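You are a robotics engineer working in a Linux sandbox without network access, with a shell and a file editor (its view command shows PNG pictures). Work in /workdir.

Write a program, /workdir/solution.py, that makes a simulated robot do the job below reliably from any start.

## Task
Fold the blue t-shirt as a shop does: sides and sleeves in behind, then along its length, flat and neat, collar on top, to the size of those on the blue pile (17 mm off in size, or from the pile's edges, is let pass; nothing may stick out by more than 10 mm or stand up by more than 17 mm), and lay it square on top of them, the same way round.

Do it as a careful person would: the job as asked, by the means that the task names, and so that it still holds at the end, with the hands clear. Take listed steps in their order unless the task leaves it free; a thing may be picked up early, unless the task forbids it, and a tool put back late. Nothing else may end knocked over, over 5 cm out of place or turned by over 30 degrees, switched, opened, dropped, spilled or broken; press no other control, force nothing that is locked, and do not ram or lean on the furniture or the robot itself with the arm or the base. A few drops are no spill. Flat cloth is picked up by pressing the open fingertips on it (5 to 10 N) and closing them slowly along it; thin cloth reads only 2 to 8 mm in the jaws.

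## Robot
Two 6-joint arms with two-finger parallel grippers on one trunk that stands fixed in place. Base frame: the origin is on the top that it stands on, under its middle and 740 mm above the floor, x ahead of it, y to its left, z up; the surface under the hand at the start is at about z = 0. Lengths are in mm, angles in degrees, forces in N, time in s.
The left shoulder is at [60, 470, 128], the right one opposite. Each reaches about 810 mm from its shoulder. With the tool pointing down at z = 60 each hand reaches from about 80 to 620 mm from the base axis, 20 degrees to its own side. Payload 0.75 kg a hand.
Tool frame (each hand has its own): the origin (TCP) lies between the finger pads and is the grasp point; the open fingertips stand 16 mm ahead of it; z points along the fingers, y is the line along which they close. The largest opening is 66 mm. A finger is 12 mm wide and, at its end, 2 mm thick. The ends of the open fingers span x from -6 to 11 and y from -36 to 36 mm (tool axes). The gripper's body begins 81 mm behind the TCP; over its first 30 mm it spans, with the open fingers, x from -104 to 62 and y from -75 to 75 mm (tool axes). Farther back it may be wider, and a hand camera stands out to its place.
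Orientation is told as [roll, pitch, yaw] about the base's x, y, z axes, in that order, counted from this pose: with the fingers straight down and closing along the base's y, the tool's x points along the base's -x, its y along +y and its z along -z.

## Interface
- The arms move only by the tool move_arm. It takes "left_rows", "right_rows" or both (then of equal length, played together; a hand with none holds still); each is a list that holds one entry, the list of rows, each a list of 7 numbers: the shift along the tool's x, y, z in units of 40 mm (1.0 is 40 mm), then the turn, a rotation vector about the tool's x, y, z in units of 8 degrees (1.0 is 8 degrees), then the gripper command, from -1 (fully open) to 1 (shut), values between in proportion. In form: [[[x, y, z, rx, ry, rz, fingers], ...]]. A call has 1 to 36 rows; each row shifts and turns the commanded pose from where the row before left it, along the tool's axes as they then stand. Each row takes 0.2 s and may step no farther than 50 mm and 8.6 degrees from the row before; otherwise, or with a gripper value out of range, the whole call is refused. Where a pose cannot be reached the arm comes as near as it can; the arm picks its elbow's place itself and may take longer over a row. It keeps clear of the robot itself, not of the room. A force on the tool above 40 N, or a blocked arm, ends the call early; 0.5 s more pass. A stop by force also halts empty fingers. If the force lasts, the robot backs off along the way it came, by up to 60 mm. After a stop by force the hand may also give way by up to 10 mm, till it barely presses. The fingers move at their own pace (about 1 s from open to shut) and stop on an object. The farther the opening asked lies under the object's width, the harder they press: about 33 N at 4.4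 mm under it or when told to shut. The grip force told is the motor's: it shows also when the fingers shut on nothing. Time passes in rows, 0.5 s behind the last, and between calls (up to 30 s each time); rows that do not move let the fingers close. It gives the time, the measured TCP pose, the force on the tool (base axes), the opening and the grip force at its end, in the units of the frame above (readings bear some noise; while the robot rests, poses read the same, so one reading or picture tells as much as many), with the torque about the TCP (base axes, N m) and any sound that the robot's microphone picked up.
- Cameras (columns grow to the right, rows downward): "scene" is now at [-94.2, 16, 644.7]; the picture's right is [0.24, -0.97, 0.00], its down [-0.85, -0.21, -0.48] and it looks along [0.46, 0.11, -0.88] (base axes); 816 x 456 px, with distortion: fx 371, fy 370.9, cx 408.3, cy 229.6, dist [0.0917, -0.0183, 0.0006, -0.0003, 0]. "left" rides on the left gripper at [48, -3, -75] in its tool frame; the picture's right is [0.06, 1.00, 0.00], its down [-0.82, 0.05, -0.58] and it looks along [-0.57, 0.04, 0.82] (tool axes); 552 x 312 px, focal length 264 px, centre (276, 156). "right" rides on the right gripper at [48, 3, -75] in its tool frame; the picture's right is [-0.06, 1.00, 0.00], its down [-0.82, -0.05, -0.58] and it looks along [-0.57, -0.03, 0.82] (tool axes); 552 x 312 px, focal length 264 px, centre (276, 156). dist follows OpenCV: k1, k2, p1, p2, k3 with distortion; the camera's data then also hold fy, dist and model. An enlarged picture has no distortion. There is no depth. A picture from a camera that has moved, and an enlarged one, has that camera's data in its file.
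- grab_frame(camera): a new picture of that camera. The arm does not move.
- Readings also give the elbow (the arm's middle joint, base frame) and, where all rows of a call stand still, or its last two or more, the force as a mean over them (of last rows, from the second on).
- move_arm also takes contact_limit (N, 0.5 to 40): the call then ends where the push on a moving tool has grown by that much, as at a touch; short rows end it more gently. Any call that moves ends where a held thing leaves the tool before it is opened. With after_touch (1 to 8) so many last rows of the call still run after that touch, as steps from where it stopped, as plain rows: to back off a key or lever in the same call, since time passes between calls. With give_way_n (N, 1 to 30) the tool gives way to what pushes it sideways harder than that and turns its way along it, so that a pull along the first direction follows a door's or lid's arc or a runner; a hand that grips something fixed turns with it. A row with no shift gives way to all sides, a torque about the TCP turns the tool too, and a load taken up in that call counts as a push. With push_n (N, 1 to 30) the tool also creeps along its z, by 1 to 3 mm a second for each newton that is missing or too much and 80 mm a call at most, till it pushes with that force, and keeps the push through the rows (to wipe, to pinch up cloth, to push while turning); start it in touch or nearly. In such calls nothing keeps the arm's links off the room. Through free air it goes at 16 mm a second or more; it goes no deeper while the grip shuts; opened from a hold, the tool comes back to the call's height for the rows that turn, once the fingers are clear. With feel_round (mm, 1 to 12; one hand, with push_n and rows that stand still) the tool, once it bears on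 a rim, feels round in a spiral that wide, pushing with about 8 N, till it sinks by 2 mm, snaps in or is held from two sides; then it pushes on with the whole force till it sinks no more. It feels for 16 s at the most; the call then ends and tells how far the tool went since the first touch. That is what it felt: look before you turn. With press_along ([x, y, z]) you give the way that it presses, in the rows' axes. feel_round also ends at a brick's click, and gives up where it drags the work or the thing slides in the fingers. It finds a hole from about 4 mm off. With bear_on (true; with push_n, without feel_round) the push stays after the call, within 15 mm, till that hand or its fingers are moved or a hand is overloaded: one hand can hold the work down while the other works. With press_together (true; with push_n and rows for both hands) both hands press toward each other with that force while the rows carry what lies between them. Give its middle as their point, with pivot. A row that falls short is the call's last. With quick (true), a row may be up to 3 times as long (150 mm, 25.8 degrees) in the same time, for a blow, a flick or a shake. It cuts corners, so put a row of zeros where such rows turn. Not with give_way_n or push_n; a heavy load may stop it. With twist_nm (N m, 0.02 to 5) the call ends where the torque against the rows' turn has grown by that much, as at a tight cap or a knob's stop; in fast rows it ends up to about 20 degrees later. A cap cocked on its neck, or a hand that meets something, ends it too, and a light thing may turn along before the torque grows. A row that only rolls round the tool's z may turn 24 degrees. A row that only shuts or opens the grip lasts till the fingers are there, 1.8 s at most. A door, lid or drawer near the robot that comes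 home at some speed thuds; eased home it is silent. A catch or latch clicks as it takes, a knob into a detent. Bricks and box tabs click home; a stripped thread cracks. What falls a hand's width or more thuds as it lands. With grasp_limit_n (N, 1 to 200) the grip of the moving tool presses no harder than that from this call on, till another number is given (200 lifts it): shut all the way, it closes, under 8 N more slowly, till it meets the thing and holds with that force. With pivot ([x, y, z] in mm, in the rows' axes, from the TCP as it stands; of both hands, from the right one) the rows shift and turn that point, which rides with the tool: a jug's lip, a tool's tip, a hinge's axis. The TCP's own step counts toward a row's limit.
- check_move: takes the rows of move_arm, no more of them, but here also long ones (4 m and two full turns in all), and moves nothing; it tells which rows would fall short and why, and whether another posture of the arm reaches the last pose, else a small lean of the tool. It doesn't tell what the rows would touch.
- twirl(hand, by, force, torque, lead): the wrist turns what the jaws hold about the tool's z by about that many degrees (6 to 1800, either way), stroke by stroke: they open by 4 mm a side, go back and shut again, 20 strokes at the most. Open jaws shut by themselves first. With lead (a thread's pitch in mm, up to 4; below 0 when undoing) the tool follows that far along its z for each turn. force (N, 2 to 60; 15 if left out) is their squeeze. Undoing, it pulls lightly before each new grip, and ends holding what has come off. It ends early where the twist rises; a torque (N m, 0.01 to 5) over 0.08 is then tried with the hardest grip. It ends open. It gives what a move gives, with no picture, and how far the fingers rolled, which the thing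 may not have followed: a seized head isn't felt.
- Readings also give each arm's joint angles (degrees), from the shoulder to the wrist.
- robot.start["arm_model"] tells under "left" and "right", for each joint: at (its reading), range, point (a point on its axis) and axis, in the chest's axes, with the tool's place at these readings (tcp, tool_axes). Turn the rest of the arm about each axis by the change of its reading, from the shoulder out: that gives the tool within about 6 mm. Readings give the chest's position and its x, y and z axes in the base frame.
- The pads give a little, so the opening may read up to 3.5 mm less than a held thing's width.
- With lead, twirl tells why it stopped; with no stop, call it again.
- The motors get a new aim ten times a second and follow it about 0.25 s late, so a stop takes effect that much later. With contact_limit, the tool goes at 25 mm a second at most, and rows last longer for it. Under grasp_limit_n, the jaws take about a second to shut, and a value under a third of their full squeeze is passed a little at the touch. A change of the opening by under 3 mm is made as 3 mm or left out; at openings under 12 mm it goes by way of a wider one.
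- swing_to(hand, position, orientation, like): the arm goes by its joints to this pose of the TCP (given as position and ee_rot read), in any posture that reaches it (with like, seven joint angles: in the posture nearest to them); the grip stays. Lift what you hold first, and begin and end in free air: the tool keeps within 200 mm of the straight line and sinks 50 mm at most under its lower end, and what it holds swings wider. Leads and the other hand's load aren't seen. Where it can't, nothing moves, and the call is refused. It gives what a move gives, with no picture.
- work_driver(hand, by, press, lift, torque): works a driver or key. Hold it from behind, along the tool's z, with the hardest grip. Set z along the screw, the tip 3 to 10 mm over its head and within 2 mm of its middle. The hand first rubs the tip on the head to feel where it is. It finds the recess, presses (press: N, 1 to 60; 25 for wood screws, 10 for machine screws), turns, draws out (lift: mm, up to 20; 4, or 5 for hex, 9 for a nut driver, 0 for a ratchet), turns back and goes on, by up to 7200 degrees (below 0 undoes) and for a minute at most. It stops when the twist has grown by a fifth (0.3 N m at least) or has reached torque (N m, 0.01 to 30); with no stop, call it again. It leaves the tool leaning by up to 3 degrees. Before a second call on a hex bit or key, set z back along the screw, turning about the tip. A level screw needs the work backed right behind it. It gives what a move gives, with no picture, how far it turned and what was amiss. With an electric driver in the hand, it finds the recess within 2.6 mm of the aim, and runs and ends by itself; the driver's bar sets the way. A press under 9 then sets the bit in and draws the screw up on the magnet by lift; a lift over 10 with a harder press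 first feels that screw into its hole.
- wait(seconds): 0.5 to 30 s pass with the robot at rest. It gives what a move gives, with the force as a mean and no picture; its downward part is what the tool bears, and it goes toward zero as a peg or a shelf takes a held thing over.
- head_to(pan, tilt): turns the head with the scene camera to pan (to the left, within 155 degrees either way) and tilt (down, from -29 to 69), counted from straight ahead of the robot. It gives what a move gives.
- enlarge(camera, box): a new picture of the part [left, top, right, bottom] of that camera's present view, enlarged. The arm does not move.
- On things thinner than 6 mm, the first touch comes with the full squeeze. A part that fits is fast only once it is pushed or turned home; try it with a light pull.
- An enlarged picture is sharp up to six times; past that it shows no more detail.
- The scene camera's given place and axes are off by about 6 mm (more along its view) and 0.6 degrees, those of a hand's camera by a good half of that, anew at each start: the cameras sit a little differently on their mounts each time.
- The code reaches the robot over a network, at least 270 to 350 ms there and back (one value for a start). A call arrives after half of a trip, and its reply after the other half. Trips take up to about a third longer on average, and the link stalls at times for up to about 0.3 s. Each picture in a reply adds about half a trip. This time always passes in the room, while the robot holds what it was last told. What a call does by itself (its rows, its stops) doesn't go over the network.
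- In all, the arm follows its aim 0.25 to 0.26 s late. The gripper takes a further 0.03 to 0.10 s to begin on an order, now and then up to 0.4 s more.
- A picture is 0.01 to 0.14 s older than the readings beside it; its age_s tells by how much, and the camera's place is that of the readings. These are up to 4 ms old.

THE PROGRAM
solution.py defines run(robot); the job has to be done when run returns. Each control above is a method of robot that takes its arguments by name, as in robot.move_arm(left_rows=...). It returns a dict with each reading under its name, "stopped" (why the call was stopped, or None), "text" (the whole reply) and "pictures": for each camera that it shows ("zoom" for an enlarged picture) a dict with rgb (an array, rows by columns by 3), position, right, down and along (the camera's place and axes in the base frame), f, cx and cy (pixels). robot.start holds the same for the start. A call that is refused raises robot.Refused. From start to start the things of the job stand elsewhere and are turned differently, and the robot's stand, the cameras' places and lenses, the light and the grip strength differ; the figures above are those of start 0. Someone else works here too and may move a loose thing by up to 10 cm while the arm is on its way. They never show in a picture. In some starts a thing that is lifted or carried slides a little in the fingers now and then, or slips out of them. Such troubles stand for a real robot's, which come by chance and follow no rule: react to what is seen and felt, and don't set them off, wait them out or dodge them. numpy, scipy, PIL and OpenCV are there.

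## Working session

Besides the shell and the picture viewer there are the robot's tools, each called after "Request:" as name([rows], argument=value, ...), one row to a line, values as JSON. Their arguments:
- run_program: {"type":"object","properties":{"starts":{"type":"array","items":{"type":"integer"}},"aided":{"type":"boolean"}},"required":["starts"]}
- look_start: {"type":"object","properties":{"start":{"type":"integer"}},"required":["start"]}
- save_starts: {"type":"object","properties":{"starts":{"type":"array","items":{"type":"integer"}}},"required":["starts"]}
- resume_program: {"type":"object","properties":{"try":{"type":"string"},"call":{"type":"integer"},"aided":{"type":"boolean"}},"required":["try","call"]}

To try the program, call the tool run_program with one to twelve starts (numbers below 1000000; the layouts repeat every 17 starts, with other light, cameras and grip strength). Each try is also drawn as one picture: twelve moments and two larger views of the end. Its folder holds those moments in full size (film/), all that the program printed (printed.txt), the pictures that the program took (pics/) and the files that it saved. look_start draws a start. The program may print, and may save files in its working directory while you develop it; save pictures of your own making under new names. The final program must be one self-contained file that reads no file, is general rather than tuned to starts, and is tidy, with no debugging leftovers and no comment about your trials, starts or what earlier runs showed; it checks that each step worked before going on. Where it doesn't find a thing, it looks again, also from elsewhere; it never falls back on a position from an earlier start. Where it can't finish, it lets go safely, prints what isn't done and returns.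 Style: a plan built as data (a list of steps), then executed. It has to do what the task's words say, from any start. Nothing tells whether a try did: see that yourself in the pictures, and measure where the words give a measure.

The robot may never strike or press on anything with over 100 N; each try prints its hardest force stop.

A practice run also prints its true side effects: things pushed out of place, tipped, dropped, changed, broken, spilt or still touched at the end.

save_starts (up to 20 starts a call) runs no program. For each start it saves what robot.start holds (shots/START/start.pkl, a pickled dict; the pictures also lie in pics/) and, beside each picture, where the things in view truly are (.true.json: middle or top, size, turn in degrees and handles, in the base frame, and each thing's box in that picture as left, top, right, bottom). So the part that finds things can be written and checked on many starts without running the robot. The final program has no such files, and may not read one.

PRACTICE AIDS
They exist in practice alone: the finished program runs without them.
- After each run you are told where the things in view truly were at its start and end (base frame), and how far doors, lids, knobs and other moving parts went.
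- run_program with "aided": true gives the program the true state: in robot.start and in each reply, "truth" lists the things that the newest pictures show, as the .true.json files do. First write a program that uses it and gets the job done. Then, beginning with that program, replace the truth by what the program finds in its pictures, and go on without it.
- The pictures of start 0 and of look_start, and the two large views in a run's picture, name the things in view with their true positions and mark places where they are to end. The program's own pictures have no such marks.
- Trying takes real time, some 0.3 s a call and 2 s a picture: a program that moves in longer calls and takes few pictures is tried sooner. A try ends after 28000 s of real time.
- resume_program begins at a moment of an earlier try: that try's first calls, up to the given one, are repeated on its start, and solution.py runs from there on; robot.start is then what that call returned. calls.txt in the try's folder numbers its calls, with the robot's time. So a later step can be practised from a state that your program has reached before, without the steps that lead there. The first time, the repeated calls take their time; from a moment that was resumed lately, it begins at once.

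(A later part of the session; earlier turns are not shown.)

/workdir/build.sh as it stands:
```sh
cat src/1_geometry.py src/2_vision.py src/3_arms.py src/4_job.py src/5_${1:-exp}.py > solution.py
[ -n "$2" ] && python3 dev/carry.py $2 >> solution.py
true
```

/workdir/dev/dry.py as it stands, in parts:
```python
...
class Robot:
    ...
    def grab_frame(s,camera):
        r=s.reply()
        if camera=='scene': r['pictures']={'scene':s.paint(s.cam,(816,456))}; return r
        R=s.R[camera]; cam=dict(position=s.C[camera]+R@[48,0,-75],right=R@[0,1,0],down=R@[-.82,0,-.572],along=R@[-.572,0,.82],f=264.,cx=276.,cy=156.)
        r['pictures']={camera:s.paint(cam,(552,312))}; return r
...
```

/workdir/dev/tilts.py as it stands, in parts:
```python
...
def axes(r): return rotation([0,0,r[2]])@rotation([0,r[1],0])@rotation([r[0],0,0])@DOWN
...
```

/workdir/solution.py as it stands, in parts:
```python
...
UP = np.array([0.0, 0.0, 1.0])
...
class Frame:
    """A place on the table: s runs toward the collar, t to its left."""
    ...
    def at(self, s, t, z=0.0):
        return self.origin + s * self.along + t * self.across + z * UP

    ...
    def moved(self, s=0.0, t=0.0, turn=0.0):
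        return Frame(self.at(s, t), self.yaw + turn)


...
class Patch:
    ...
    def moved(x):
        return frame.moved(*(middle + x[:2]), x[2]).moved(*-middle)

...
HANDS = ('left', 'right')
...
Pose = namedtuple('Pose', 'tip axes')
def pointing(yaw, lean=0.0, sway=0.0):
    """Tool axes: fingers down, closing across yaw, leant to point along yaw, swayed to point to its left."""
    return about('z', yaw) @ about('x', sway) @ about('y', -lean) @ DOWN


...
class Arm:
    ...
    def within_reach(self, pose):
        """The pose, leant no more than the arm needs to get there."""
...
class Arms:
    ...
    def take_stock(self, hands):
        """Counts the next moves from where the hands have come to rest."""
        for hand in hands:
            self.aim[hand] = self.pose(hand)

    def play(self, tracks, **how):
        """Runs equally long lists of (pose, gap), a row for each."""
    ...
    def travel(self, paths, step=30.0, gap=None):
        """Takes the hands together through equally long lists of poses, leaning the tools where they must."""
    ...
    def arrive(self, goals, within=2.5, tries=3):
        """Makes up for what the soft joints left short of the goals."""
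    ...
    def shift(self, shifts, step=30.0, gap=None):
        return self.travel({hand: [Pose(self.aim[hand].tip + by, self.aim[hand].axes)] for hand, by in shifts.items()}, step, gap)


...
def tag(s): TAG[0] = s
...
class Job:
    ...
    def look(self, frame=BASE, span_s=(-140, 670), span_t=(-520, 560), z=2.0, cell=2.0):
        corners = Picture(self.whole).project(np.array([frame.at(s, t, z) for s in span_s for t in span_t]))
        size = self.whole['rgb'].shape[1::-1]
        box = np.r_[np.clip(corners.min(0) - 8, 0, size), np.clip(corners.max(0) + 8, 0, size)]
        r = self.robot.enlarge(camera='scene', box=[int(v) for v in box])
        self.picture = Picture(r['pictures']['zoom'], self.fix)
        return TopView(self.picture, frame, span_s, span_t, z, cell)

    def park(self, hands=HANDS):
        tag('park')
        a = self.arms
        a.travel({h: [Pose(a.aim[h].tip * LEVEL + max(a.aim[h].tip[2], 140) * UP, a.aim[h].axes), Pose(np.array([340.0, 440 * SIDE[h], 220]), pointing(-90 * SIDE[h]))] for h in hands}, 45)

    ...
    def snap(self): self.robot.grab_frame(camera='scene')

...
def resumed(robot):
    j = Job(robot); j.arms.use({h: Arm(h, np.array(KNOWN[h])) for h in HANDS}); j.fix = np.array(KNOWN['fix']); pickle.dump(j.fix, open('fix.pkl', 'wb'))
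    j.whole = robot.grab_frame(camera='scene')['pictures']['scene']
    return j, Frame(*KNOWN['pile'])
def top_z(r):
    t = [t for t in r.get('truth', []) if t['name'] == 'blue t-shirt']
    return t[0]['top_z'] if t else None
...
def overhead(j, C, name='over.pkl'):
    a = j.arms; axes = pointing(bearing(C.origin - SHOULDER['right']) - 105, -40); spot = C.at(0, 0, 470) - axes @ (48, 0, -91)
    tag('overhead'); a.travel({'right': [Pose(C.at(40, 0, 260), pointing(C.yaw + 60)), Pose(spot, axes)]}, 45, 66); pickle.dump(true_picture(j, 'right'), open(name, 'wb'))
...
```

```bash
cd /workdir; cat src/4_job.py
```

```text
import time, pickle
LOG = open('log.txt', 'w'); TAG = ['']; T0 = [time.time()]; RAW = []
def log(*a): print(*a, file=LOG, flush=True)
def tag(s): TAG[0] = s
def r1(a): return np.round(a, 1).tolist()
def log_move(arms, tracks):
    r = arms.reading; log(f"{TAG[0]} n={len(next(iter(tracks.values())))} t={r['time_s']} real={time.time()-T0[0]:.0f}" + (f" STOP {r['stopped']}" if r['stopped'] else ''))
    for h in tracks:
        p = arms.pose(h); log(f"   {h[0]} aim={r1(arms.aim[h].tip)} lag={r1(p.tip-arms.aim[h].tip)} F={r[h+'_contact_force']} w={r[h+'_gripper_width']} gf={r[h+'_gripper_force']} r={r[h+'_ee_rot']} q={np.round(r[h+'_joint angles']).astype(int).tolist()}")
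    for l in r['text'].split('\n'):
        if any(k in l for k in ('reach', 'sound', 'left the', 'slip')): log('   !!', l)
class Spy:
    def __init__(self, robot): self.robot, self.start, self.Refused = robot, robot.start, robot.Refused; RAW.append(('start', '', {}, {k: v for k, v in robot.start.items() if k != 'pictures'}))
    def __getattr__(self, name):
        def call(**kw):
            r = getattr(self.robot, name)(**kw); RAW.append((name, TAG[0], kw, {k: v for k, v in r.items() if k != 'pictures'})); return r
        return call
LAY = [(136,-213),(253,-287),(182,-240),(108,-236),(192,-231),(168,-257),(214,-211),(250,-201),(169,-247),(201,-236),(212,-159),(134,-231),(263,-305),(160,-218),(100,-195),(246,-283),(72,-223)]
LAY2 = [(290,169),(291,87),(279,216),(299,110),(276,220),(277,122),(293,178),(289,208),(306,121),(286,111),(284,219),(288,166),(271,131),(262,162),(276,171),(276,142),(248,188)]

VIEWS = [(170, -60, -60, 10, -20, 150), (330, -70, -20, -20, 15, 260), (330, 70, 30, 20, 20, 140), (170, 70, 65, -10, -15, 270),
         (250, 0, 50, 25, -25, 200), (300, 0, 0, 0, 0, 290), (200, 0, -35, 25, 25, 230), (330, 0, -65, -5, 0, 130)]


class Job:
    def __init__(self, robot):
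        self.robot, self.arms, self.fix = robot, Arms(robot), np.zeros(6)
        self.whole = None

    def look(self, frame=BASE, span_s=(-140, 670), span_t=(-520, 560), z=2.0, cell=2.0):
        corners = Picture(self.whole).project(np.array([frame.at(s, t, z) for s in span_s for t in span_t]))
        size = self.whole['rgb'].shape[1::-1]
        box = np.r_[np.clip(corners.min(0) - 8, 0, size), np.clip(corners.max(0) + 8, 0, size)]
        r = self.robot.enlarge(camera='scene', box=[int(v) for v in box])
        self.picture = Picture(r['pictures']['zoom'], self.fix)
        return TopView(self.picture, frame, span_s, span_t, z, cell)

    def park(self, hands=HANDS):
        tag('park')
        a = self.arms
        a.travel({h: [Pose(a.aim[h].tip * LEVEL + max(a.aim[h].tip[2], 140) * UP, a.aim[h].axes), Pose(np.array([340.0, 440 * SIDE[h], 220]), pointing(-90 * SIDE[h]))] for h in hands}, 45)

    def tune(self, shirt, outline):
        a, seen = self.arms, []
        for h in HANDS:
            for s, t, turn, lean, sway, distance in VIEWS:
                spot = shirt.at(s, t); axes = pointing(bearing(spot - SHOULDER[h]) + turn, lean, sway)
                tip = np.maximum(spot - axes @ (-0.35, 0, 0.94) * distance, (150, -1000, 110))
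                tag('view'); a.travel({h: [Pose(tip, axes)]}, 45)
                seen.append(sighting(h, a.read(h), Picture(self.robot.grab_frame(camera=h)['pictures'][h]), outline, 2))
            a.take_stock([h]); self.park([h])
        arms, frame, ok = calibrate([x for x in seen if x], outline, 2)
        log('tune', sum(x is not None for x in seen), ok, r1(frame.origin), frame.yaw, r1(arms['left'].offsets), r1(arms['right'].offsets))
        a.use(arms)
        given, fixed = Picture(self.whole), Picture(self.whole, self.fix)
        self.fix = np.r_[(frame.at(*fixed.position) - given.position) @ given.axes, turn_between(given.axes, about('z', frame.yaw) @ fixed.axes)]

    def squeeze(self, grips, gap, force, to=0):
        a = self.arms
        down = np.mean([-grips[h].axes[2] for h in grips], axis=0)
        how = dict(push_n=force, press_along=[float(v) for v in down / np.linalg.norm(down)])
        def still(gaps): return {h: [(a.aim[h], w) for w in gaps] for h in grips}
        for n in range(4):
            before = {h: a.pose(h).tip[2] for h in grips}
            tag('press'); a.play(still([gap] * (9 if n == 0 else 4)), **how)
            if n and all(before[h] - a.pose(h).tip[2] < 0.8 for h in grips): break
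        self.held.update({h: a.pose(h).tip for h in grips})
        tag('close'); a.play(still(list(np.linspace(gap, to, int((gap - to) / 15) + 2)[1:])), **how)
        if not to: tag('firm'); a.play(still([0]), grasp_limit_n=24)

    def pinch(self, grips, gap, force, least, first=None):
        a = self.arms
        grips = dict(grips); self.held = {}
        def over(height, hands=grips): return {h: raised(grips[h], height) for h in hands}
        def path(*heights, hands=grips): return {h: [over(z)[h] for z in heights] for h in hands}
        tag('over'); a.travel(path(110, 40), 45, gap); a.take_stock(grips)
        todo, story = list(grips), []
        if first:
            tag('near'); a.travel(path(10), 10); a.arrive(over(10), 3, 2)
            self.squeeze(grips, gap, force - 2, first); a.take_stock(grips)
            line = grips['left'].axes[:, 1]; moved = np.mean([(a.aim[h].tip - self.held[h]) @ line for h in grips]) * line
            drift = {h: (self.held[h] - grips[h].tip) * LEVEL for h in grips}; log('   moved', r1(moved))
            log('   first', {h: r1(self.held[h] - grips[h].tip) for h in todo})
            grips = {h: Pose(grips[h].tip + moved, grips[h].axes) for h in grips}; self.moved = moved + np.mean(list(drift.values()), axis=0) * 0
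            tag('ease'); a.travel(path(34), 12); a.arrive(over(28), 8, 2); a.play({h: [(a.aim[h], gap)] for h in grips}); a.take_stock(grips)
            self.robot.grab_frame(camera='right')
        for attempt in range(3):
            tag('near'); a.travel(path(10, hands=todo), 10); a.arrive(over(10, todo), 3, 2)
            self.squeeze({h: grips[h] for h in todo}, gap, force + 2 * attempt)
            a.take_stock(todo)
            log('   off', {h: r1(self.held[h] - grips[h].tip) for h in todo})
            for h in todo: self.robot.grab_frame(camera=h)
            story.append(' '.join(f"{h[0]}{a.opening(h)}/{a.reading[h + '_gripper_force']:.0f}" for h in todo))
            todo = [h for h in todo if a.opening(h) < least]
            if not todo or attempt == 2: break
            tag('reopen'); a.play({h: [(a.aim[h], 20)] for h in todo}, grasp_limit_n=200)
            a.shift({h: 60 * UP for h in todo}, 20); a.take_stock(todo)
            for h in todo: grips[h] = Pose(grips[h].tip + (5, -10)[attempt] * grips[h].axes[:, 0] * LEVEL, grips[h].axes)
            a.travel(path(30, hands=todo), 10, gap); a.take_stock(todo)
        print('w', ' > '.join(story), end=' '); log('story', story)
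        self.slid = {h: self.held[h] - grips[h].tip for h in grips}
        return min(a.opening(h) for h in grips) > .8

    def release(self, hands, gap, rise=50, wipe=None):
        a = self.arms
        tag('open'); a.play({h: [(a.aim[h], gap)] for h in hands}, grasp_limit_n=200)
        paths = {h: [raised(a.aim[h], rise)] for h in hands}
        if wipe is not None:
            paths = {h: [Pose(a.aim[h].tip + wipe + z * UP, a.aim[h].axes) for z in (0, rise)] for h in hands}
        tag('up'); a.travel(paths, 20)

    def snap(self): self.robot.grab_frame(camera='scene')

    def panel(self, frame, span, z, name):
        view = self.look(frame, span, (-190, 190), z, 1.0)
        p = Panel(min(view.patches(), key=lambda q: np.linalg.norm(q.centre - frame.at(np.mean(span), 0)[:2])), frame.yaw)
        msg = f"{name}: o={r1(p.frame.origin[:2])} yaw={p.frame.yaw:.1f} L={p.length:.0f} w0={p.base_width:.0f} w1={p.width_at(p.length):.0f} out={p.sticks_out:.0f} skew={p.skew*180:.0f}"
        log(msg); print(msg)
        return p


def run(robot):
    try: attempt(Spy(robot))
    finally: pickle.dump(RAW, open('raw.pkl', 'wb'))


def resumed(robot):
    j = Job(robot); j.arms.use({h: Arm(h, np.array(KNOWN[h])) for h in HANDS}); j.fix = np.array(KNOWN['fix']); pickle.dump(j.fix, open('fix.pkl', 'wb'))
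    j.whole = robot.grab_frame(camera='scene')['pictures']['scene']
    return j, Frame(*KNOWN['pile'])
def top_z(r):
    t = [t for t in r.get('truth', []) if t['name'] == 'blue t-shirt']
    return t[0]['top_z'] if t else None
STEREO = []
def stereo(j, C, z, hand='right'):
    a = j.arms; yaw = bearing(C.origin - SHOULDER[hand]); yaw += -40 if hand == 'right' else 0; axes = pointing(yaw, -10); views = []
    for u, v in ((0, 0), (0, 45), (-40, 0), (0, -45), (40, 0)):
        tip = C.at(0, 0, z + 205) + heading(yaw) * (u - 135) + heading(yaw + 90) * v
        tag('stereo'); a.travel({hand: [Pose(tip, axes)]}, 45, 66)
        d = j.robot.grab_frame(camera=hand)['pictures'][hand]; read, true = a.read(hand), a.pose(hand); R = true.axes @ read.axes.T
        views.append(dict(d, position=true.tip + R @ (np.array(d['position']) - read.tip), **{k: R @ np.array(d[k]) for k in ('right', 'down', 'along')}))
    STEREO.append((C.origin, C.yaw, z, views)); pickle.dump(STEREO, open('stereo.pkl', 'wb'))


def true_picture(j, hand):
    a = j.arms; d = j.robot.grab_frame(camera=hand)['pictures'][hand]; read, true = a.read(hand), a.pose(hand); R = true.axes @ read.axes.T
    return dict(d, position=true.tip + R @ (np.array(d['position']) - read.tip), **{k: R @ np.array(d[k]) for k in ('right', 'down', 'along')})
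def overhead(j, C, name='over.pkl'):
    a = j.arms; axes = pointing(bearing(C.origin - SHOULDER['right']) - 105, -40); spot = C.at(0, 0, 470) - axes @ (48, 0, -91)
    tag('overhead'); a.travel({'right': [Pose(C.at(40, 0, 260), pointing(C.yaw + 60)), Pose(spot, axes)]}, 45, 66); pickle.dump(true_picture(j, 'right'), open(name, 'wb'))
def pat(j, C, top):
    a = j.arms; yaw = C.yaw + (180 if C.origin[0] < 175 else 0); track = []
    spots = [(s, t * (-1) ** i) for i, s in enumerate((-95, -52, -9, 34, 77)) for t in (-45, 45)]
    poses = [a.arm['right'].pinch_pose(C.at(s, t, top + 5), yaw, 0) for s, t in spots]
    tag('pat'); a.travel({'right': [raised(poses[0], 120), raised(poses[0], 60)]}, 45, 50); last = a.aim['right']
    for p in poses:
        n = int(max(np.linalg.norm(raised(p, 60).tip - last.tip) / 40, np.linalg.norm(turn_between(last.axes, p.axes)) / 6)) + 1
        track += [between(last, raised(p, 60), (i + 1) / n) for i in range(n)] + [raised(p, z) for z in (60, 30, 12, 0, 0, 30, 60)]; last = track[-1]
    a.play({'right': [(p, 50) for p in track]})


def sweep(a, hand, keys, gap):
    track, last = [], a.aim[hand]
    for p, step in keys:
        n = int(max(np.linalg.norm(p.tip - last.tip) / step, np.linalg.norm(turn_between(last.axes, p.axes)) / 6)) + 1
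        track += [between(last, p, (i + 1) / n) for i in range(n)]; last = p
    a.play({hand: [(p, gap) for p in track]})
def tuck(j, C, top, edge, places):
    a = j.arms; axes = pointing(C.yaw + 90); keys = []
    for side, s in places:
        P = lambda t, z: a.arm['right'].within_reach(Pose(C.at(s, side * (t + 8), top + z), axes))
        keys += [(P(138, 70), 45), (P(138, 70), 45), (P(138, -8), 35), (P(138, -8), 35), (P(104, -8), 15), (P(95, 5), 10), (P(edge, 5), 10), (P(edge, 5), 10), (P(edge, 5), 10), (P(edge + 22, 10), 20), (P(edge + 22, 70), 35)]
    tag('tuck'); a.travel({'right': [raised(keys[0][0], 50)]}, 45, 36); sweep(a, 'right', keys, 36)
```

```bash
cd /workdir; cat src/5_exp.py
```

```text
def attempt(robot):
    j = Job(robot); a = j.arms
    robot.head_to(pan=0, tilt=64); j.park()
    j.whole = robot.grab_frame(camera='scene')['pictures']['scene']; pic = Picture(j.whole)
    patches = TopView(pic, BASE, (-140, 670), (-520, 560), 2, 2).patches()
    shirt, miss = fit_open_shirt(patches[0]); around = patches[1].centre
    patch = j.look(shirt, (-20, 470), (-280, 280), 2, 1.5).patches()[0]
    shirt, miss = fit_open_shirt(patch); j.fix = scene_fix(j.picture, patch, shirt, 2)
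    patch = TopView(Picture(j.picture.data, j.fix), shirt, (-20, 470), (-280, 280), 2, 1.0).patches()[0]
    j.tune(shirt, Outline(patch.corners))
    shirt, miss2 = fit_open_shirt(j.look(shirt, (-40, 490), (-300, 300), 2, 1.5).patches()[0])
    log('shirt', r1(shirt.origin), shirt.yaw, miss, miss2, 'fix', r1(j.fix))
    pp = j.look(Frame(around, 0), (-200, 170), (-170, 200), 32, 1).patches()
    pp = min(pp, key=lambda q: np.linalg.norm(q.centre - around)); pile = Panel(pp, collar_bearing(pp))
    log('pile', r1(pile.frame.at(pile.length / 2, 0)), pile.frame.yaw, pile.length, pile.width, r1(pile.frame.local(pp.print).mean(0)))
    k = int(np.argmin(np.linalg.norm(np.array(LAY2) - shirt.at(232, 0)[:2], axis=1) + np.linalg.norm(np.array(LAY) - pile.frame.at(pile.length / 2, 0)[:2], axis=1)))
    pickle.dump(j.fix, open('fix.pkl', 'wb'))
    V = VARIANTS.get(k, VARIANTS[None]); print(k, V['name'], end=' ')
    # sides
    want = {'left': V['collar'], 'right': V['hem']}; S_AT = {'left': 399, 'right': 24}
    grips = {'left': a.arm['left'].pinch_pose(shirt.at(399, 1 - want['left'] / 2, 2), shirt.yaw, 0), 'right': a.arm['right'].pinch_pose(shirt.at(24, -1 - want['right'] / 2, 2), shirt.yaw + 180, 15)}
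    tag('turn'); a.travel({'left': [Pose(shirt.at(404, 60, 170), pointing(shirt.yaw))], 'right': [Pose(np.array([260., -80, 190]), pointing(120))]}, 45, 42)
    if not j.pinch(grips, 42, 6, 2.0): return
    s_at = {h: shirt.local(j.held[h])[0] for h in HANDS}; log('held', {h: r1(shirt.local(j.held[h])) for h in HANDS})
    D = V['drag']; W = Frame((125 + D / 5, 12), 0)
    axes = {h: rotation([0, 0, -shirt.yaw]) @ grips[h].axes for h in HANDS}
    def line(keys, step=30, within=3):
        paths = {h: [Pose(W.at(s_at[h] + (V['taut'] if h == 'left' else 0) + key.get('s', 0), key[h][0], key[h][1]), axes[h]) for key in keys] for h in HANDS}
        a.travel(paths, step); tag('arrive'); a.arrive({h: paths[h][-1] for h in HANDS}, within, 2)
    def both(t, z, dl=0, s=0): return {'left': (t + dl, z), 'right': (t, z), 's': s}
    turn = {'left': want['left'] - 3.0, 'right': want['right'] - 5.0}; dl = V['dl']; high = 278 + want['left'] / 2; t0 = 2 * turn['right'] + 4 - high
    dl += want['left'] - want['right']
    tag('hang'); line([both(t0 + 104, 220), both(t0 + 34, high, 0, -D), both(t0, high, dl, -D)], 35, 6)
    tag('lay1'); line([both(t0 + 30, high - 30, dl, -D), both(t0 + 108, high - 108, dl), {h: (turn[h] + 4 + (V['dl'] if h == 'left' else 0), turn[h]) for h in HANDS}])
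    down = {h: 12.0 for h in HANDS}
    for again in range(3):
        tag('lay2'); line([{h: (down[h], 12) for h in HANDS}], 25)
        view = j.look(W, (-30, 480), (-40, 260), 5, 1.0); patch = view.patches(4000)
        edge = W.local(np.vstack([p.edge[p.free] for p in patch])); edge = edge[(edge[:, 1] > 110) & (edge[:, 0] > 30) & (edge[:, 0] < 390)]
        slope, offset = line_through(*edge.T); got = {h: offset + slope * S_AT[h] for h in HANDS}
        down = {h: W.local(a.pose(h).tip)[1] for h in HANDS}; err = {h: got[h] - down[h] + 16 - want[h] for h in HANDS}
        print(f"e{err['right']:+.0f}{err['left']:+.0f}", end=' '); log('edge', got, down, err)
        mean = np.mean(list(err.values()))
        if again == 1 or abs(mean) < 3: break
        err = {h: np.clip((err[h] + mean) / 2, -10, 20) for h in HANDS}
        tag('back'); line([{h: (got[h] - 20, got[h] - down[h] - 12) for h in HANDS}, {h: (got[h] + err[h], got[h] - down[h] + 8 - err[h]) for h in HANDS}], 30, 4)
        down = {h: down[h] + 2 * err[h] for h in HANDS}
    j.release(HANDS, 22); j.park()
    strip = j.panel(W.moved(0, 88), (-40, 490), 4, 'strip')
    # length
    gap, fold = V['gap'], strip.length - 232 + V['shift']
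    lean = {'left': 48, 'right': 39}; span = 2 * gap - V['first']
    P = pile.frame.moved(pile.length / 2); C = P.moved(0, 8); top = 42; left = a.arm['left']
    free = strip.length - fold - span / 2
    def can(s, t): return left.slack(C.at(s, t, top + free - 8), DIRECTIONS).max() > 2
    half = {'right': V['half'], 'left': next((t for t in range(V['half'], 72, 2) if can(112, t + 4)), 72)}
    grips = {h: a.arm[h].pinch_pose(strip.frame.at(fold, SIDE[h] * half[h], 8), strip.frame.yaw - 90 * SIDE[h], lean[h]) for h in HANDS}
    if not j.pinch(grips, gap, 8, 4.0, V['first']): return
    at = {h: strip.frame.local(j.held[h] - j.moved) for h in HANDS}; log('held', {h: r1(at[h]) for h in HANDS}, 'fold', fold)
    mid = np.mean([at[h][0] for h in HANDS]); free = strip.length - mid - span / 2
    def pair(F, s, z): return {h: Pose(F.at(s, at[h][1] + SIDE[h] * V['spread'], z), pointing(F.yaw - 90 * SIDE[h], lean[h])) for h in HANDS}
    def go(keys, step=30, within=4, hands=HANDS):
        a.travel({h: [key[h] for key in keys] for h in hands}, step); tag('arrive')
        a.arrive({h: a.arm[h].within_reach(keys[-1][h]) for h in hands}, within, 2)
    end = 116 - free
    def easy(pose):
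        got = left.within_reach(pose)
        return left.slack(got.tip, got.axes[None, :, 2])[0] > -3 and got.axes[2, 2] < -0.48 and np.linalg.norm(turn_between(pose.axes, got.axes)) < 38
    tl = at['left'][1] + V['spread']
    start = next((s for s in range(124, 104, -2) if can(s, tl + 8)), 106); aside = next(d for d in range(8, 200, 2) if can(start, tl + d))
    def way(d): return pair(C.moved(0, np.interp(d, (0, 35, 110, start - end), (0, 0, 4, aside))), end + d, top + np.interp(d, (0, 35, 110, start - end), (21, 32, 85, free - 8)))
    short = 0 if any(easy(way(d)['left']) for d in (0, 14)) else next(d for d in range(0, 200, 2) if easy(way(d)['left']))
    print('short', short, 'start', start, 'aside', aside, 'half', half['left']); log('short', short, 'start', start, 'aside', aside, 'C', r1(C.origin), C.yaw, 'free', free)
    tag('lift'); go([pair(strip.frame, mid, free + 75)], 30, 6); j.look(strip.frame, (mid - 200, mid + 200), (-150, 150), 150, 2)
    tag('carry'); go([pair(C.moved(0, aside), start, top + free + 25)]); j.snap()
    tag('lay'); go([way(d) for d in (start - end, 110, 35) if d > short] + [way(short)], 22, 3)
    j.look(C, (-170, 230), (-170, 170), 55, 1.0)
    wipe = -V['wipe'] * C.along
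    if short:
        tag('open'); a.play({'left': [(a.aim['left'], 34)]}, grasp_limit_n=200)
        a.shift({'left': -60 * a.aim['left'].axes[:, 2] + 30 * UP}, 15); j.park(['left']); a.take_stock(['right'])
        j.look(C, (-170, 230), (-170, 170), 55, 1.0)
        tag('drag'); go([way(d) for d in (110, 35, 0) if d < short], 15, 3, ['right'])
        j.look(C, (-170, 230), (-170, 170), 55, 1.0)
        j.release(['right'], 30, wipe=wipe)
    else:
        j.release(HANDS, 30, wipe=wipe)
    j.park()
    j.look(C, (-170, 230), (-170, 170), 55, 1.0); print('top', top_z(robot.grab_frame(camera='scene')), end=' ')
    pat(j, P, top); overhead(j, P); j.park(['right'])
    j.look(C, (-170, 230), (-170, 170), 55, 1.0); print(top_z(robot.grab_frame(camera='scene')))
    log('time', a.reading['time_s'], 'real', round(time.time() - T0[0]))

VARIANTS = {None: dict(name='K', hem=154, collar=176, taut=-4, dl=14, gap=66, half=36, first=22, spread=6, wipe=44, drag=0, shift=-2)}
for k in (2, 4, 7, 9): VARIANTS[k] = dict(VARIANTS[None], name='L', half=42, first=12, wipe=48)
```

```bash
cd /workdir; ls runs | tail -20; ls dev; cat dev/over.py; cat dev/carry.py; cat dev/prof.py; cat dev/track.py; cat dev/devi.py; cat dev/dry.py
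```

```text
020_start64
020_start65
020_start67
020_start68
020_start69
020_start70
020_start72
020_start74
021_start71
021_start73
021_start75
021_start77
021_start80
021_start82
021_start83
021_start84
021_start85
021_start86
021_start87
021_start89
at.py
cal.py
cal2.py
cal3.py
capture.py
carry.py
devi.py
dry.py
ends.py
exp18.py
exp20.py
exp3.py
exp5.py
exp6.py
exp7.py
exp8.py
exp9.py
gap.py
hmap.py
lib0.py
lib1.py
lib2.py
over.py
own.py
pick.py
pinches.py
probe.py
prof.py
see.py
sheet.py
sides.py
skew.py
skew2.py
src_v6
stage.py
stuck.py
tilts.py
tops.py
track.py
truth.py
tv.py
tv2.py
vis.py
where.py
widths.py
"""over.py run starts... : the overhead picture in the true pile frame"""
import sys,pickle,os,numpy as np,cv2
from PIL import Image
exec(open('/workdir/src/1_geometry.py').read()); exec(open('/workdir/src/2_vision.py').read())
ims=[]; c=float(os.environ.get('CELL',1.05)); cols=int(os.environ.get('COLS',6))
for s in sys.argv[2:]:
    d=f'/workdir/runs/{sys.argv[1]}_start{s}'; raw=pickle.load(open(d+'/raw.pkl','rb')); T=[r[3]['truth'] for r in raw if len(r[3].get('truth',[]))>2][-1]
    P=max([t for t in T if t['name'].startswith('folded')],key=lambda t:t['centre'][2]); F=Frame(P['centre'],P['yaw']+90); S=[t for t in T if t['name']=='blue t-shirt'][0]
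    for name in os.environ.get('PICS','over').split(','):
        im=TopView(Picture(pickle.load(open(f'{d}/{name}.pkl','rb'))),F,(-165,140),(-140,140),float(os.environ.get('Z',52)),c).rgb.copy()
        px=lambda s_,t_:(int((t_+140)/c),int((s_+165)/c))
        cv2.rectangle(im,px(-114.5,-94.5),px(114.5,94.5),(255,255,0),1)
        for k,col in(('corners',(0,255,0)),('own_corners',(255,0,255))):
            for p in S[k]: cv2.circle(im,px(*F.local(np.array(p))),2,col,-1)
        im=im[::-1,::-1].copy(); cv2.putText(im,f"{s} top {S['top_z']:.0f}",(4,16),0,.55,(255,255,255),2); ims.append(im)
while len(ims)%cols: ims.append(ims[0]*0)
Image.fromarray(np.vstack([np.hstack(ims[i:i+cols]) for i in range(0,len(ims),cols)])).save('/tmp/t.png')
"""prints the calibration of an earlier try as a literal, for resumed practice"""
import sys,re,pickle,numpy as np
d='/workdir/runs/'+sys.argv[1]; L=open(d+'/log.txt').read().split('\n')
t=[l for l in L if l.startswith('tune')][0]; v=re.findall(r'\[[^\]]*\]',t)
p=[l for l in L if l.startswith('pile')][0]; c=re.findall(r'\[[^\]]*\]',p)[0]; yaw=p.split(']')[1].split()[0]
print(f"\nKNOWN = dict(left={v[1]}, right={v[2]}, fix={np.round(pickle.load(open(d+'/fix.pkl','rb')),2).tolist()}, pile=({c}, {yaw}))")
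"""prof.py run... : width profile of the packet from the overhead picture, with strip widths and grips"""
import sys,pickle,os,re,glob,numpy as np,cv2
runs=sys.argv[1:]; sys.argv=sys.argv[:1]
exec(open('/workdir/dev/ends.py').read().split("if __name__")[0])
for run in runs:
  A=[]
  for d in sorted(glob.glob(f'/workdir/runs/{run}_start*'),key=lambda d:int(d.split('start')[1])):
    if not os.path.exists(d+'/over.pkl'): continue
    raw=pickle.load(open(d+'/raw.pkl','rb')); T=[r[3]['truth'] for r in raw if len(r[3].get('truth',[]))>2][-1]
    P=max([t for t in T if t['name'].startswith('folded')],key=lambda t:t['centre'][2]); F=Frame(P['centre'],P['yaw']+90); S=[t for t in T if t['name']=='blue t-shirt'][0]
    p=TopView(Picture(pickle.load(open(d+'/over.pkl','rb'))),F,(-200,160),(-150,150),52,1).patches()[0]; e=F.local(p.edge)
    s0=np.median(e[(abs(e[:,1])<50)&(e[:,0]<0),0]); w=[np.ptp(e[abs(e[:,0]-s0-s)<2,1]) for s in (20,60,105,150,185)]
    L=open(d+'/log.txt').read().split('\n'); sl=[l for l in L if l.startswith('strip')][0]; yaw=float(re.findall(r'yaw=(\S+)',sl)[0]); o=eval(re.findall(r'o=(\[.*?\])',sl)[0])
    held=eval(re.findall(r'\{.*\}',[l for l in L if l.startswith('held')][1])[0])
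    last='';zs=iter(sorted(glob.glob(d+'/pics/*_zoom.png')));out={}
    for name,tag,kw,r in raw:
        if name=='move_arm' and tag not in('arrive','park','up','stereo','overhead'): last=tag
        if name=='enlarge':
            z=next(zs); t=[t for t in r.get('truth',[]) if t['name']=='blue t-shirt']
            if t and last not in out: out[last]=(t[0],z)
    q=Panel(TopView(load(out['open'][1]),Frame(o,yaw),(-40,480),(-140,140),4,1).patches()[0],yaw); ws=[np.ptp(q.edge[abs(q.edge[:,0]-s)<3,1]) for s in (25,120,215,300,385)]
    tips=q.frame.local(np.array(out['open'][0]['own_corners']))
    k=F.local(np.array(S['corners'])); c=F.local(np.array(S['centre']))
    row=np.r_[ws,held['left'],held['right'][1],tips[2],tips[3],w,e[:,0].max()-s0,c,S['top_z']]; A.append(row)
    fmt='strip %3.0f %3.0f %3.0f %3.0f %3.0f | grip s%3.0f t%+3.0f%+4.0f | tipR %3.0f%+4.0f tipL %3.0f%+4.0f | packet %3.0f %3.0f %3.0f %3.0f %3.0f len %3.0f | c%+3.0f%+3.0f top %2.0f'
    print(d.split('start')[1].rjust(4),open(d+'/printed.txt').read().split()[1],fmt%tuple(row))
  print(' avg  ',fmt%tuple(np.mean(A,0)))
"""track.py run starts: true neck / corners / centre in the pile frame at each late picture"""
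import sys,pickle,numpy as np
exec(open('/workdir/src/1_geometry.py').read())
for s in sys.argv[2:]:
    raw=pickle.load(open(f'/workdir/runs/{sys.argv[1]}_start{s}/raw.pkl','rb')); T=[r[3]['truth'] for r in raw if len(r[3].get('truth',[]))>2][-1]
    P=max([t for t in T if t['name'].startswith('folded')],key=lambda t:t['centre'][2]); F=Frame(P['centre'],P['yaw']+90); last=''; on=False; out=[]
    for name,tag,kw,r in raw:
        if name=='move_arm' and tag not in('arrive','park','overhead'): last=tag
        on|=last=='carry'; t=[t for t in r.get('truth',[]) if t['name']=='blue t-shirt']
        if on and t and name in('enlarge','grab_frame') and (not out or not out[-1].startswith(last)):
            t=t[0]; out.append(f"{last} n%+d%+d c%+d%+d h%+d%+d"%(*F.local(np.array(t['neck'])),*F.local(np.array(t['centre'])),*F.local(np.array(t['own_corners']))[:2].mean(0)))
    print(s,' | '.join(out))
import sys,numpy as np
sys.argv=sys.argv[:1]
exec(open('/workdir/dev/ends.py').read().split("if __name__")[0]); exec(open('/workdir/src/3_arms.py').read())
L=Arm('left'); Rr=Arm('right')
for k,P in enumerate(PILE):
    C=Frame(P[:2],P[2]); row=[]
    for s,z in ((112,165),(25,85),(-55,21)):
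        p=Pose(C.at(s,48,42+z),pointing(C.yaw-90,48)); g=L.within_reach(p); v=about('z',C.yaw).T@p.axes@turn_between(p.axes,g.axes)
        row.append('s%+4.0f t%+4.0f z%+4.0f %s'%(*v,'  ' if L.slack(g.tip,g.axes[None,:,2])[0]>-3 else 'XX'))
    for s,z in ((112,165),(25,85),(-55,21)):
        p=Pose(C.at(s,-32,42+z),pointing(C.yaw+90,39)); g=Rr.within_reach(p); row.append('%2.0f'%np.linalg.norm(turn_between(p.axes,g.axes)))
    print('%2d'%k,' | '.join(row))
"""kinematic dry run of solution.py with painted pictures: rows are checked and followed exactly"""
import sys,os,pickle,json,numpy as np,importlib.util,cv2,traceback
os.chdir('/tmp')
sp=importlib.util.spec_from_file_location('sol','/workdir/solution.py'); S=importlib.util.module_from_spec(sp); sp.loader.exec_module(S)
from scipy.spatial.transform import Rotation as Rot
R0=np.diag([-1.,1,-1]); SH={'left':np.array([60,470,128.]),'right':np.array([60,-470,128.])}
PILE=[(136,-213,18),(253,-287,-2),(182,-240,7),(108,-236,-4),(192,-231,1),(168,-257,-24),(214,-211,-16),(250,-201,8),(169,-247,-2),(201,-236,-23),(212,-159,14),(134,-231,-8),(263,-305,-24),(160,-218,18),(90,-190,0),(246,-283,27),(72,-223,18)]
def ik(h,C,R):
    w=C-R[:,2]*199.7-SH[h]; r=np.hypot(w[0],w[1]); d=np.hypot(r,w[2]); a1=np.degrees(np.arctan2(w[1],w[0])); dd=min(d,605.8)
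    up=np.degrees(np.arctan2(r,w[2])-np.arccos((305.9**2+dd*dd-9e4)/(2*305.9*dd))); bend=180-np.degrees(np.arccos((305.9**2+9e4-dd*dd)/(2*305.9*300)))
    F=Rot.from_euler('ZY',[a1,up+bend],degrees=True).as_matrix(); a5,a6,a7=Rot.from_matrix(F.T@R).as_euler('ZYZ',degrees=True)
    return np.array([a1,up-11.3,bend+11.3,a5,a6,a7,d])
def rect(L,W): return np.array([(0,W/2),(L-12,W/2),(L,50),(L-12,0),(L,-50),(L-12,-W/2),(0,-W/2)])
class Robot:
    class Refused(Exception): pass
    def __init__(s,i):
        s.start=pickle.load(open(f'/workdir/shots/{i}/start.pkl','rb')); tr=json.load(open(f'/workdir/shots/{i}/pics/000_scene.true.json'))['things']
        sh=[t for t in tr if t['name']=='blue t-shirt'][0]; oc=np.array(sh['own_corners'])[:,:2]; hem=(oc[0]+oc[1])/2
        s.shirt=(S.Frame(hem,S.bearing(np.array(sh['neck'][:2])-hem)),S.SHIRT,277); s.pile=(S.Frame(PILE[i][:2],PILE[i][2]).moved(-112),rect(224,181),60)
        s.C={h:np.array(s.start[h+'_position']) for h in SH}; s.R={h:Rot.from_euler('xyz',s.start[h+'_ee_rot'],degrees=True).as_matrix()@R0 for h in SH}; s.w={h:66 for h in SH}; s.t=0; s.q={}; s.stage=0
        s.cam=dict(position=[-94.,16,645],right=[0,-1,0],down=[-np.sin(np.radians(64)),0,-np.cos(np.radians(64))],along=[np.cos(np.radians(64)),0,-np.sin(np.radians(64))],f=371.,cx=408.,cy=228.)
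    def paint(s,cam,size):
        u,v=np.meshgrid(np.arange(size[0]),np.arange(size[1])); d=((u-cam['cx'])/cam['f'])[...,None]*np.array(cam['right'])+((v-cam['cy'])/cam['f'])[...,None]*np.array(cam['down'])+np.array(cam['along'])
        im=np.zeros((size[1],size[0],3),np.uint8); im[:]=(150,75,55)
        for (fr,poly,pc),z in ((s.pile,32),(s.shirt,[2,4,50,50][min(s.stage,3)])):
            tex=np.zeros((700,700),np.uint8); cv2.fillPoly(tex,[np.int32(poly+(100,350))],1); cv2.circle(tex,(100+pc+10,350),30,2,-1); cv2.rectangle(tex,(100+pc+30,340),(100+pc+70,360),2,-1); cv2.rectangle(tex,(100+pc-58,290),(100+pc-44,410),2,-1)
            p=np.array(cam['position']); P=p+d*((z-p[2])/np.minimum(d[...,2:],-1e-3)); m=cv2.remap(tex,(fr.local(P)+(100,350)).astype('f4'),None,cv2.INTER_NEAREST)
            im[m==1]=(55,95,130); im[m==2]=(215,205,170)
        return dict(cam,rgb=im)
    def grab_frame(s,camera):
        r=s.reply()
        if camera=='scene': r['pictures']={'scene':s.paint(s.cam,(816,456))}; return r
        R=s.R[camera]; cam=dict(position=s.C[camera]+R@[48,0,-75],right=R@[0,1,0],down=R@[-.82,0,-.572],along=R@[-.572,0,.82],f=264.,cx=276.,cy=156.)
        r['pictures']={camera:s.paint(cam,(552,312))}; return r
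    def enlarge(s,camera,box):
        k=min(816/(box[2]-box[0]),453/(box[3]-box[1])); r=s.reply()
        cam=dict(s.cam,f=371*k,cx=408+(408-(box[0]+box[2])/2)*k,cy=226+(228-(box[1]+box[3])/2)*k); r['pictures']={'zoom':s.paint(cam,(816,453))}; return r
    def reply(s):
        r=dict(s.start); r['text']=''; r['time_s']=round(s.t,1); r['stopped']=None
        for h in SH:
            r[h+'_position']=s.C[h].round(1).tolist(); r[h+'_ee_rot']=Rot.from_matrix(s.R[h]@R0).as_euler('xyz',degrees=True).round(1).tolist(); r[h+'_gripper_width']=max(s.w[h],[3.5,6,9,9][min(s.stage,3)])
            r[h+'_contact_force']=[0,0,14 if (s.C[h]+16*s.R[h][:,2])[2]<6 else 3]; r[h+'_joint angles']=ik(h,s.C[h],s.R[h]).round().tolist()
        return r
    def move_arm(s,**kw):
        was=s.w['left']
        for h in SH:
            for n,row in enumerate(kw.get(h+'_rows',[[]])[0]):
                assert np.linalg.norm(row[:3])*40<=50.01 and np.linalg.norm(row[3:6])*8<=8.6,(h,row)
                s.C[h]=s.C[h]+s.R[h]@row[:3]*40; s.R[h]=s.R[h]@Rot.from_rotvec(np.array(row[3:6])*8,degrees=True).as_matrix(); s.w[h]=33*(1-row[6])
                q=ik(h,s.C[h],s.R[h])
                if q[6]>604 or abs(q[0])>76.8 or q[1]>70 or q[4]>125 or q[4]<8 or abs(q[5])>173 or (h in s.q and abs(q-s.q[h])[3:6].max()>40): print('   DRY WARN',getattr(S,'TAG',''),h,n,s.C[h].round(),q.round())
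                s.q[h]=q
        if s.stage==0 and s.w['left']<1 and s.C['left'][2]>100: s.lifted=True
        if s.stage==0 and s.__dict__.get('lifted'): s.shirt=(S.Frame((122,12+86),0),rect(443,170),277)
        if was<1 and s.w['left']>1:
            s.stage+=1; L,R=s.C['left'],s.C['right']
            if s.stage==1: s.shirt=(S.Frame(R,S.bearing(L-R)).moved(-22,78),rect(443,176),277)
            else: s.shirt=(S.Frame((L+R)/2,S.bearing(L-R)-90).moved(-32),rect(231,183),62) if s.stage==2 else s.shirt
        s.t+=.85+.2*max(len(kw.get(h+'_rows',[[]])[0]) for h in SH); return s.reply()
    def __getattr__(s,n): return lambda **kw: s.reply()
for i in sys.argv[1:]:
    print('=====',i)
    try: S.run(Robot(int(i)))
    except Exception: traceback.print_exc(limit=-3)
```

```bash
cd /workdir; python3 dev/over.py 021 71 73 75 77 80 82 83 84 85 86 87 89; python3 dev/prof.py 021
```

```text
  71 K strip 151 162 170 172 173 | grip s208 t+28 -27 | tipR 355 +70 tipL 338 -67 | packet 164 176 192 203 209 len 236 | c -5-14 top 79
  73 K strip 150 163 170 171 169 | grip s207 t+27 -25 | tipR 356 +66 tipL 336 -69 | packet 164 172 178 194 201 len 236 | c-28 +0 top 73
  75 L strip 153 160 172 173 175 | grip s212 t+34 -33 | tipR 354 +62 tipL 328 -71 | packet 171 169 176 182 182 len 233 | c-33 +1 top 77
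  77 L strip 164 165 166 170 171 | grip s210 t+32 -34 | tipR 355 +58 tipL 331 -72 | packet 170 175 178 186 184 len 242 | c-40 +3 top 67
  80 K strip 150 159 169 176 176 | grip s206 t+64 -27 | tipR 353 +64 tipL 330 -52 | packet 170 177 192 212 216 len 233 | c-22+15 top 74
  82 K strip 158 163 168 168 166 | grip s203 t+27 -27 | tipR 357 +61 tipL 334 -84 | packet 164 164 175 183 186 len 231 | c-15 -6 top 68
  83 K strip 157 162 174 176 174 | grip s205 t+28 -27 | tipR 340 +61 tipL 331 -61 | packet 173 170 176 180 181 len 237 | c-35 +1 top 79
  84 K strip 154 159 164 167 163 | grip s229 t+28 -27 | tipR 359 +55 tipL 308 -78 | packet 171 178 189 199 175 len 211 | c-13-11 top 76
  85 K strip 151 164 173 175 169 | grip s206 t+27 -26 | tipR 359 +63 tipL 343 -69 | packet 169 173 182 189 191 len 238 | c -6 -4 top 68
  86 K strip 153 157 162 164 160 | grip s204 t+28 -27 | tipR 346 +67 tipL 320 -51 | packet 170 167 168 177 174 len 234 | c-17 +4 top 94
  87 L strip 162 167 173 171 165 | grip s212 t+35 -34 | tipR 351 +54 tipL 315 -83 | packet 164 173 177 185 176 len 240 | c-56 -1 top 72
  89 L strip 167 169 175 174 172 | grip s210 t+34 -33 | tipR 350 +60 tipL 327 -76 | packet 173 186 187 187 186 len 244 | c-53+12 top 71
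 avg   strip 156 163 170 171 169 | grip s209 t+33 -29 | tipR 353 +62 tipL 328 -69 | packet 169 173 181 190 188 len 235 | c-27 +0 top 75
```

View /tmp/t.png

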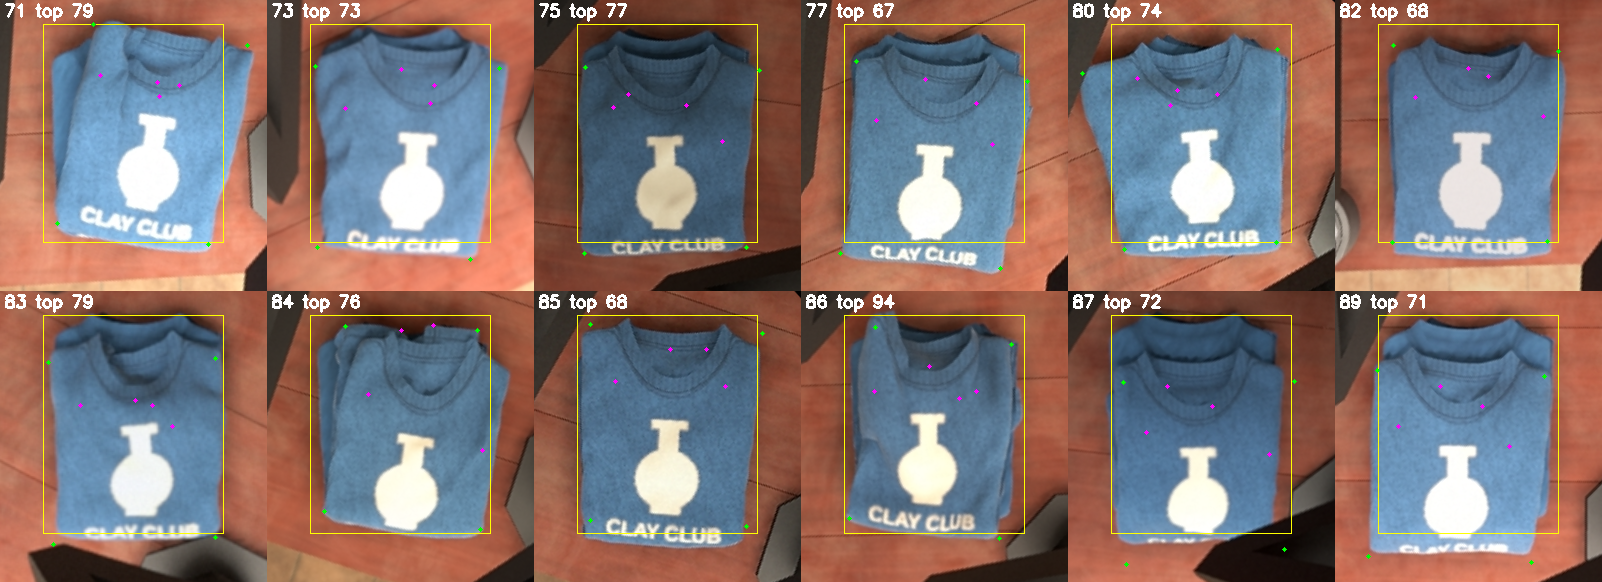

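```bash
cd /workdir; python3 dev/devi.py; python3 dev/track.py 021 75 77 87 89 82 85 71 84; cat runs/021_start89/calls.txt | sed -n 80,110p | cut -c1-200
```

```text
 0 s  +1 t  +1 z  -1    | s  +4 t +18 z -20    | s  -1 t +35 z -39    |  0 |  0 |  7
 1 s -21 t -12 z +13    | s  -4 t  -3 z  +3    | s  +0 t  +2 z  -2    |  0 |  0 |  2
 2 s  +0 t  +0 z  +0    | s  +1 t  +3 z  -4    | s  -3 t +18 z -20    |  0 |  0 |  8
 3 s  +0 t  +0 z  +0    | s  -2 t +10 z -11    | s  -7 t +27 z -30    |  0 | 10 | 20
 4 s  +0 t  +0 z  +0    | s  +0 t  +0 z  +0    | s  -1 t +12 z -14    |  0 |  0 |  7
 5 s -19 t -15 z +17    | s  -4 t  -1 z  +1    | s  -1 t  -0 z  +0    |  0 | 13 | 17
 6 s  -9 t  -8 z  +8    | s  +0 t  +0 z  +0    | s  +0 t  +0 z  +0    |  0 |  0 |  3
 7 s  +0 t  +0 z  +0    | s  +0 t  +0 z  +0    | s  +1 t  +5 z  -6    |  0 |  0 |  0
 8 s  -2 t  -2 z  +3    | s  +0 t  +1 z  -1    | s  -3 t +15 z -17    |  0 |  0 | 14
 9 s -20 t -12 z +13    | s  -0 t  -1 z  +1    | s  +0 t  +0 z  +0    |  0 |  0 |  7
10 s  +0 t  +0 z  +0    | s  +0 t  +0 z  +0    | s  +3 t +14 z -16    |  0 |  0 |  0
11 s  +0 t  -1 z  +1    | s  -0 t  +2 z  -2    | s  -8 t +17 z -19    |  0 |  6 | 15
12 s -37 t -34 z +37 XX | s -16 t -18 z +20    | s  -4 t  -4 z  +4    |  0 |  0 | 10
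13 s  +0 t  +0 z  +0    | s  +3 t +13 z -15    | s  +3 t +30 z -33    |  0 |  0 |  3
14 s  +0 t  +0 z  +0    | s  -2 t +12 z -14    | s  -9 t +31 z -34    |  0 |  0 | 20
15 s  +0 t  +0 z  +0    | s  +3 t  +7 z  -8    | s  -4 t +22 z -24    |  0 |  0 |  0
16 s  +3 t +13 z -15    | s  +3 t +31 z -34    | s  +1 t +53 z -59 XX |  0 |  0 | 16
75 carry n+126+14 c+124+11 h+110+10 | lay n+91-9 c-8-1 h+51+3 | up n+68-2 c-33+0 h+33+7 | pat n+74+0 c-33+0 h+35+10
77 carry n+132+17 c+120+5 h+102-9 | lay n+96+2 c-8+1 h+63-11 | up n+71-7 c-38+0 h+41-18 | pat n+73-5 c-40+2 h+44-17
87 carry n+140-12 c+124+2 h+108+9 | lay n+91-11 c-10-2 h+64+7 | up n+54-7 c-53-4 h+30+8 | pat n+53-1 c-55-1 h+29+12
89 carry n+124+7 c+120+13 h+105+1 | lay n+91+6 c-13+5 h+51+1 | up n+62-9 c-47-3 h+30-8 | pat n+60+7 c-53+11 h+29+7
82 carry n+131-6 c+126+2 h+109-9 | lay n+121+2 c+33-1 h+92-6 | open n+121+2 c+31-4 h+92-7 | drag n+101-7 c-2-5 h+61-12 | up n+86-13 c-15-5 h+60-13 | pat n+95-6 c-14-5 h+64-10
85 carry n+132+27 c+124+11 h+99+0 | lay n+126+9 c+32+3 h+94-12 | open n+126+9 c+30+1 h+94-13 | drag n+113-9 c+1-2 h+76-20 | up n+108-12 c-5-3 h+77-19 | pat n+110-14 c-5-4 h+79-21
71 carry n+146-25 c+124+0 h+96-18 | lay n+121-15 c+30-2 h+75-18 | open n+122-16 c+29-6 h+77-21 | drag n+107-39 c-1-12 h+47-33 | up n+103-42 c-6-13 h+48-34 | pat n+110-45 c-5-14 h+52-36
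84 carry n+135+26 c+125+8 h+109+6 | lay n+143+35 c+82+7 h+112+0 | open n+143+32 c+83+1 h+112+0 | drag n+98-7 c-1-7 h+98-13 | up n+85-16 c-12-9 h+97-16 | pat n+84-20 c-12-10 h+101-17
80 144.3 s move_arm
81 145.3 s move_arm
82 145.6 s grab_frame
83 146.1 s grab_frame
84 148.7 s move_arm
85 150.1 s move_arm
86 151.1 s move_arm
87 151.4 s enlarge
88 154.6 s move_arm
89 155.8 s move_arm
90 156.9 s move_arm
91 157.2 s grab_frame
92 160.8 s move_arm
93 162.0 s move_arm
94 163.1 s move_arm
95 163.4 s enlarge
96 169.4 s move_arm
97 171.2 s move_arm
98 175.2 s move_arm
99 175.6 s enlarge
100 176.0 s grab_frame
101 180.0 s move_arm
102 188.0 s move_arm
103 196.1 s move_arm
104 201.3 s move_arm
105 206.7 s move_arm
106 207.0 s grab_frame
107 211.8 s move_arm
108 212.1 s enlarge
109 212.5 s grab_frame
```

```bash
cd /workdir; cp src/5_exp.py dev/exp21.py; cat > src/5_one.py <<'EOF'
def attempt(robot):
    j, P0 = resumed(robot); a = j.arms; top = 42
    C = Frame((196.7, -222.5), 1.2); P = C.moved(0, -8); free = 172
    ROLL = 15
    tag('open'); a.gap['right'] = 0; a.play({'left': [(a.aim['left'], 34)]}, grasp_limit_n=200)
    a.shift({'left': -60 * a.aim['left'].axes[:, 2] + 30 * UP}, 15); a.take_stock(HANDS)
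    def side(F, s, z):
        tag('side'); a.travel({'left': [Pose(F.at(s + 190, 170, z + 60), pointing(F.yaw - 135, 45))]}, 45); robot.grab_frame(camera='left'); j.look(F, (s - 200, s + 200), (-150, 150), z, 2)
    S = Frame((120.1, 90.3), -0.1)
    side(S, 210, 150)
    def one(F, s, z, roll=ROLL): return Pose(F.at(s, -33, z), pointing(F.yaw + 90, 39 + roll))
    def go(keys, step=30, within=4):
        a.travel({'right': keys}, step); tag('arrive'); a.arrive({'right': a.arm['right'].within_reach(keys[-1])}, within, 2)
    tag('roll'); go([one(S, 210, free + 75)]); robot.grab_frame(camera='left')
    tag('carry'); go([one(C, 108, top + free + 35)]); j.snap()
    side(C, 108, 150)
    tag('lay'); go([one(C, 108, top + free - 9), one(C, 22, top + 85, ROLL / 2)], 22, 3); robot.grab_frame(camera='left'); j.look(C, (-170, 230), (-170, 170), 55, 1.0)
    tag('lay2'); go([one(C, -35, top + 34, 0), one(C, 116 - free, top + 21, 0)], 22, 3); robot.grab_frame(camera='left'); j.look(C, (-170, 230), (-170, 170), 55, 1.0)
    tag('open'); a.play({'right': [(a.aim['right'], 30)]}, grasp_limit_n=200); robot.grab_frame(camera='left')
    p = a.aim['right']; tag('up'); a.travel({'right': [Pose(p.tip - s * C.along + z * UP, p.axes) for s, z in ((12, 15), (45, 40), (45, 80))]}, 20); robot.grab_frame(camera='left')
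    j.park()
    j.look(C, (-170, 230), (-170, 170), 55, 1.0); print('top', top_z(robot.grab_frame(camera='scene')), end=' ')
    overhead(j, P)
EOF
sh build.sh one 021_start89; tail -3 solution.py
```

```text
    overhead(j, P)

KNOWN = dict(left=[-0.0, -0.2, 0.1, 1.3, -1.1, 4.1], right=[-1.1, -0.2, -0.1, 3.5, -1.7, 0.1], fix=[-1.1, -8.84, 4.19, -0.45, 0.14, -0.07], pile=([196.9, -230.5, 0.0], 1.1899209513425433))
```

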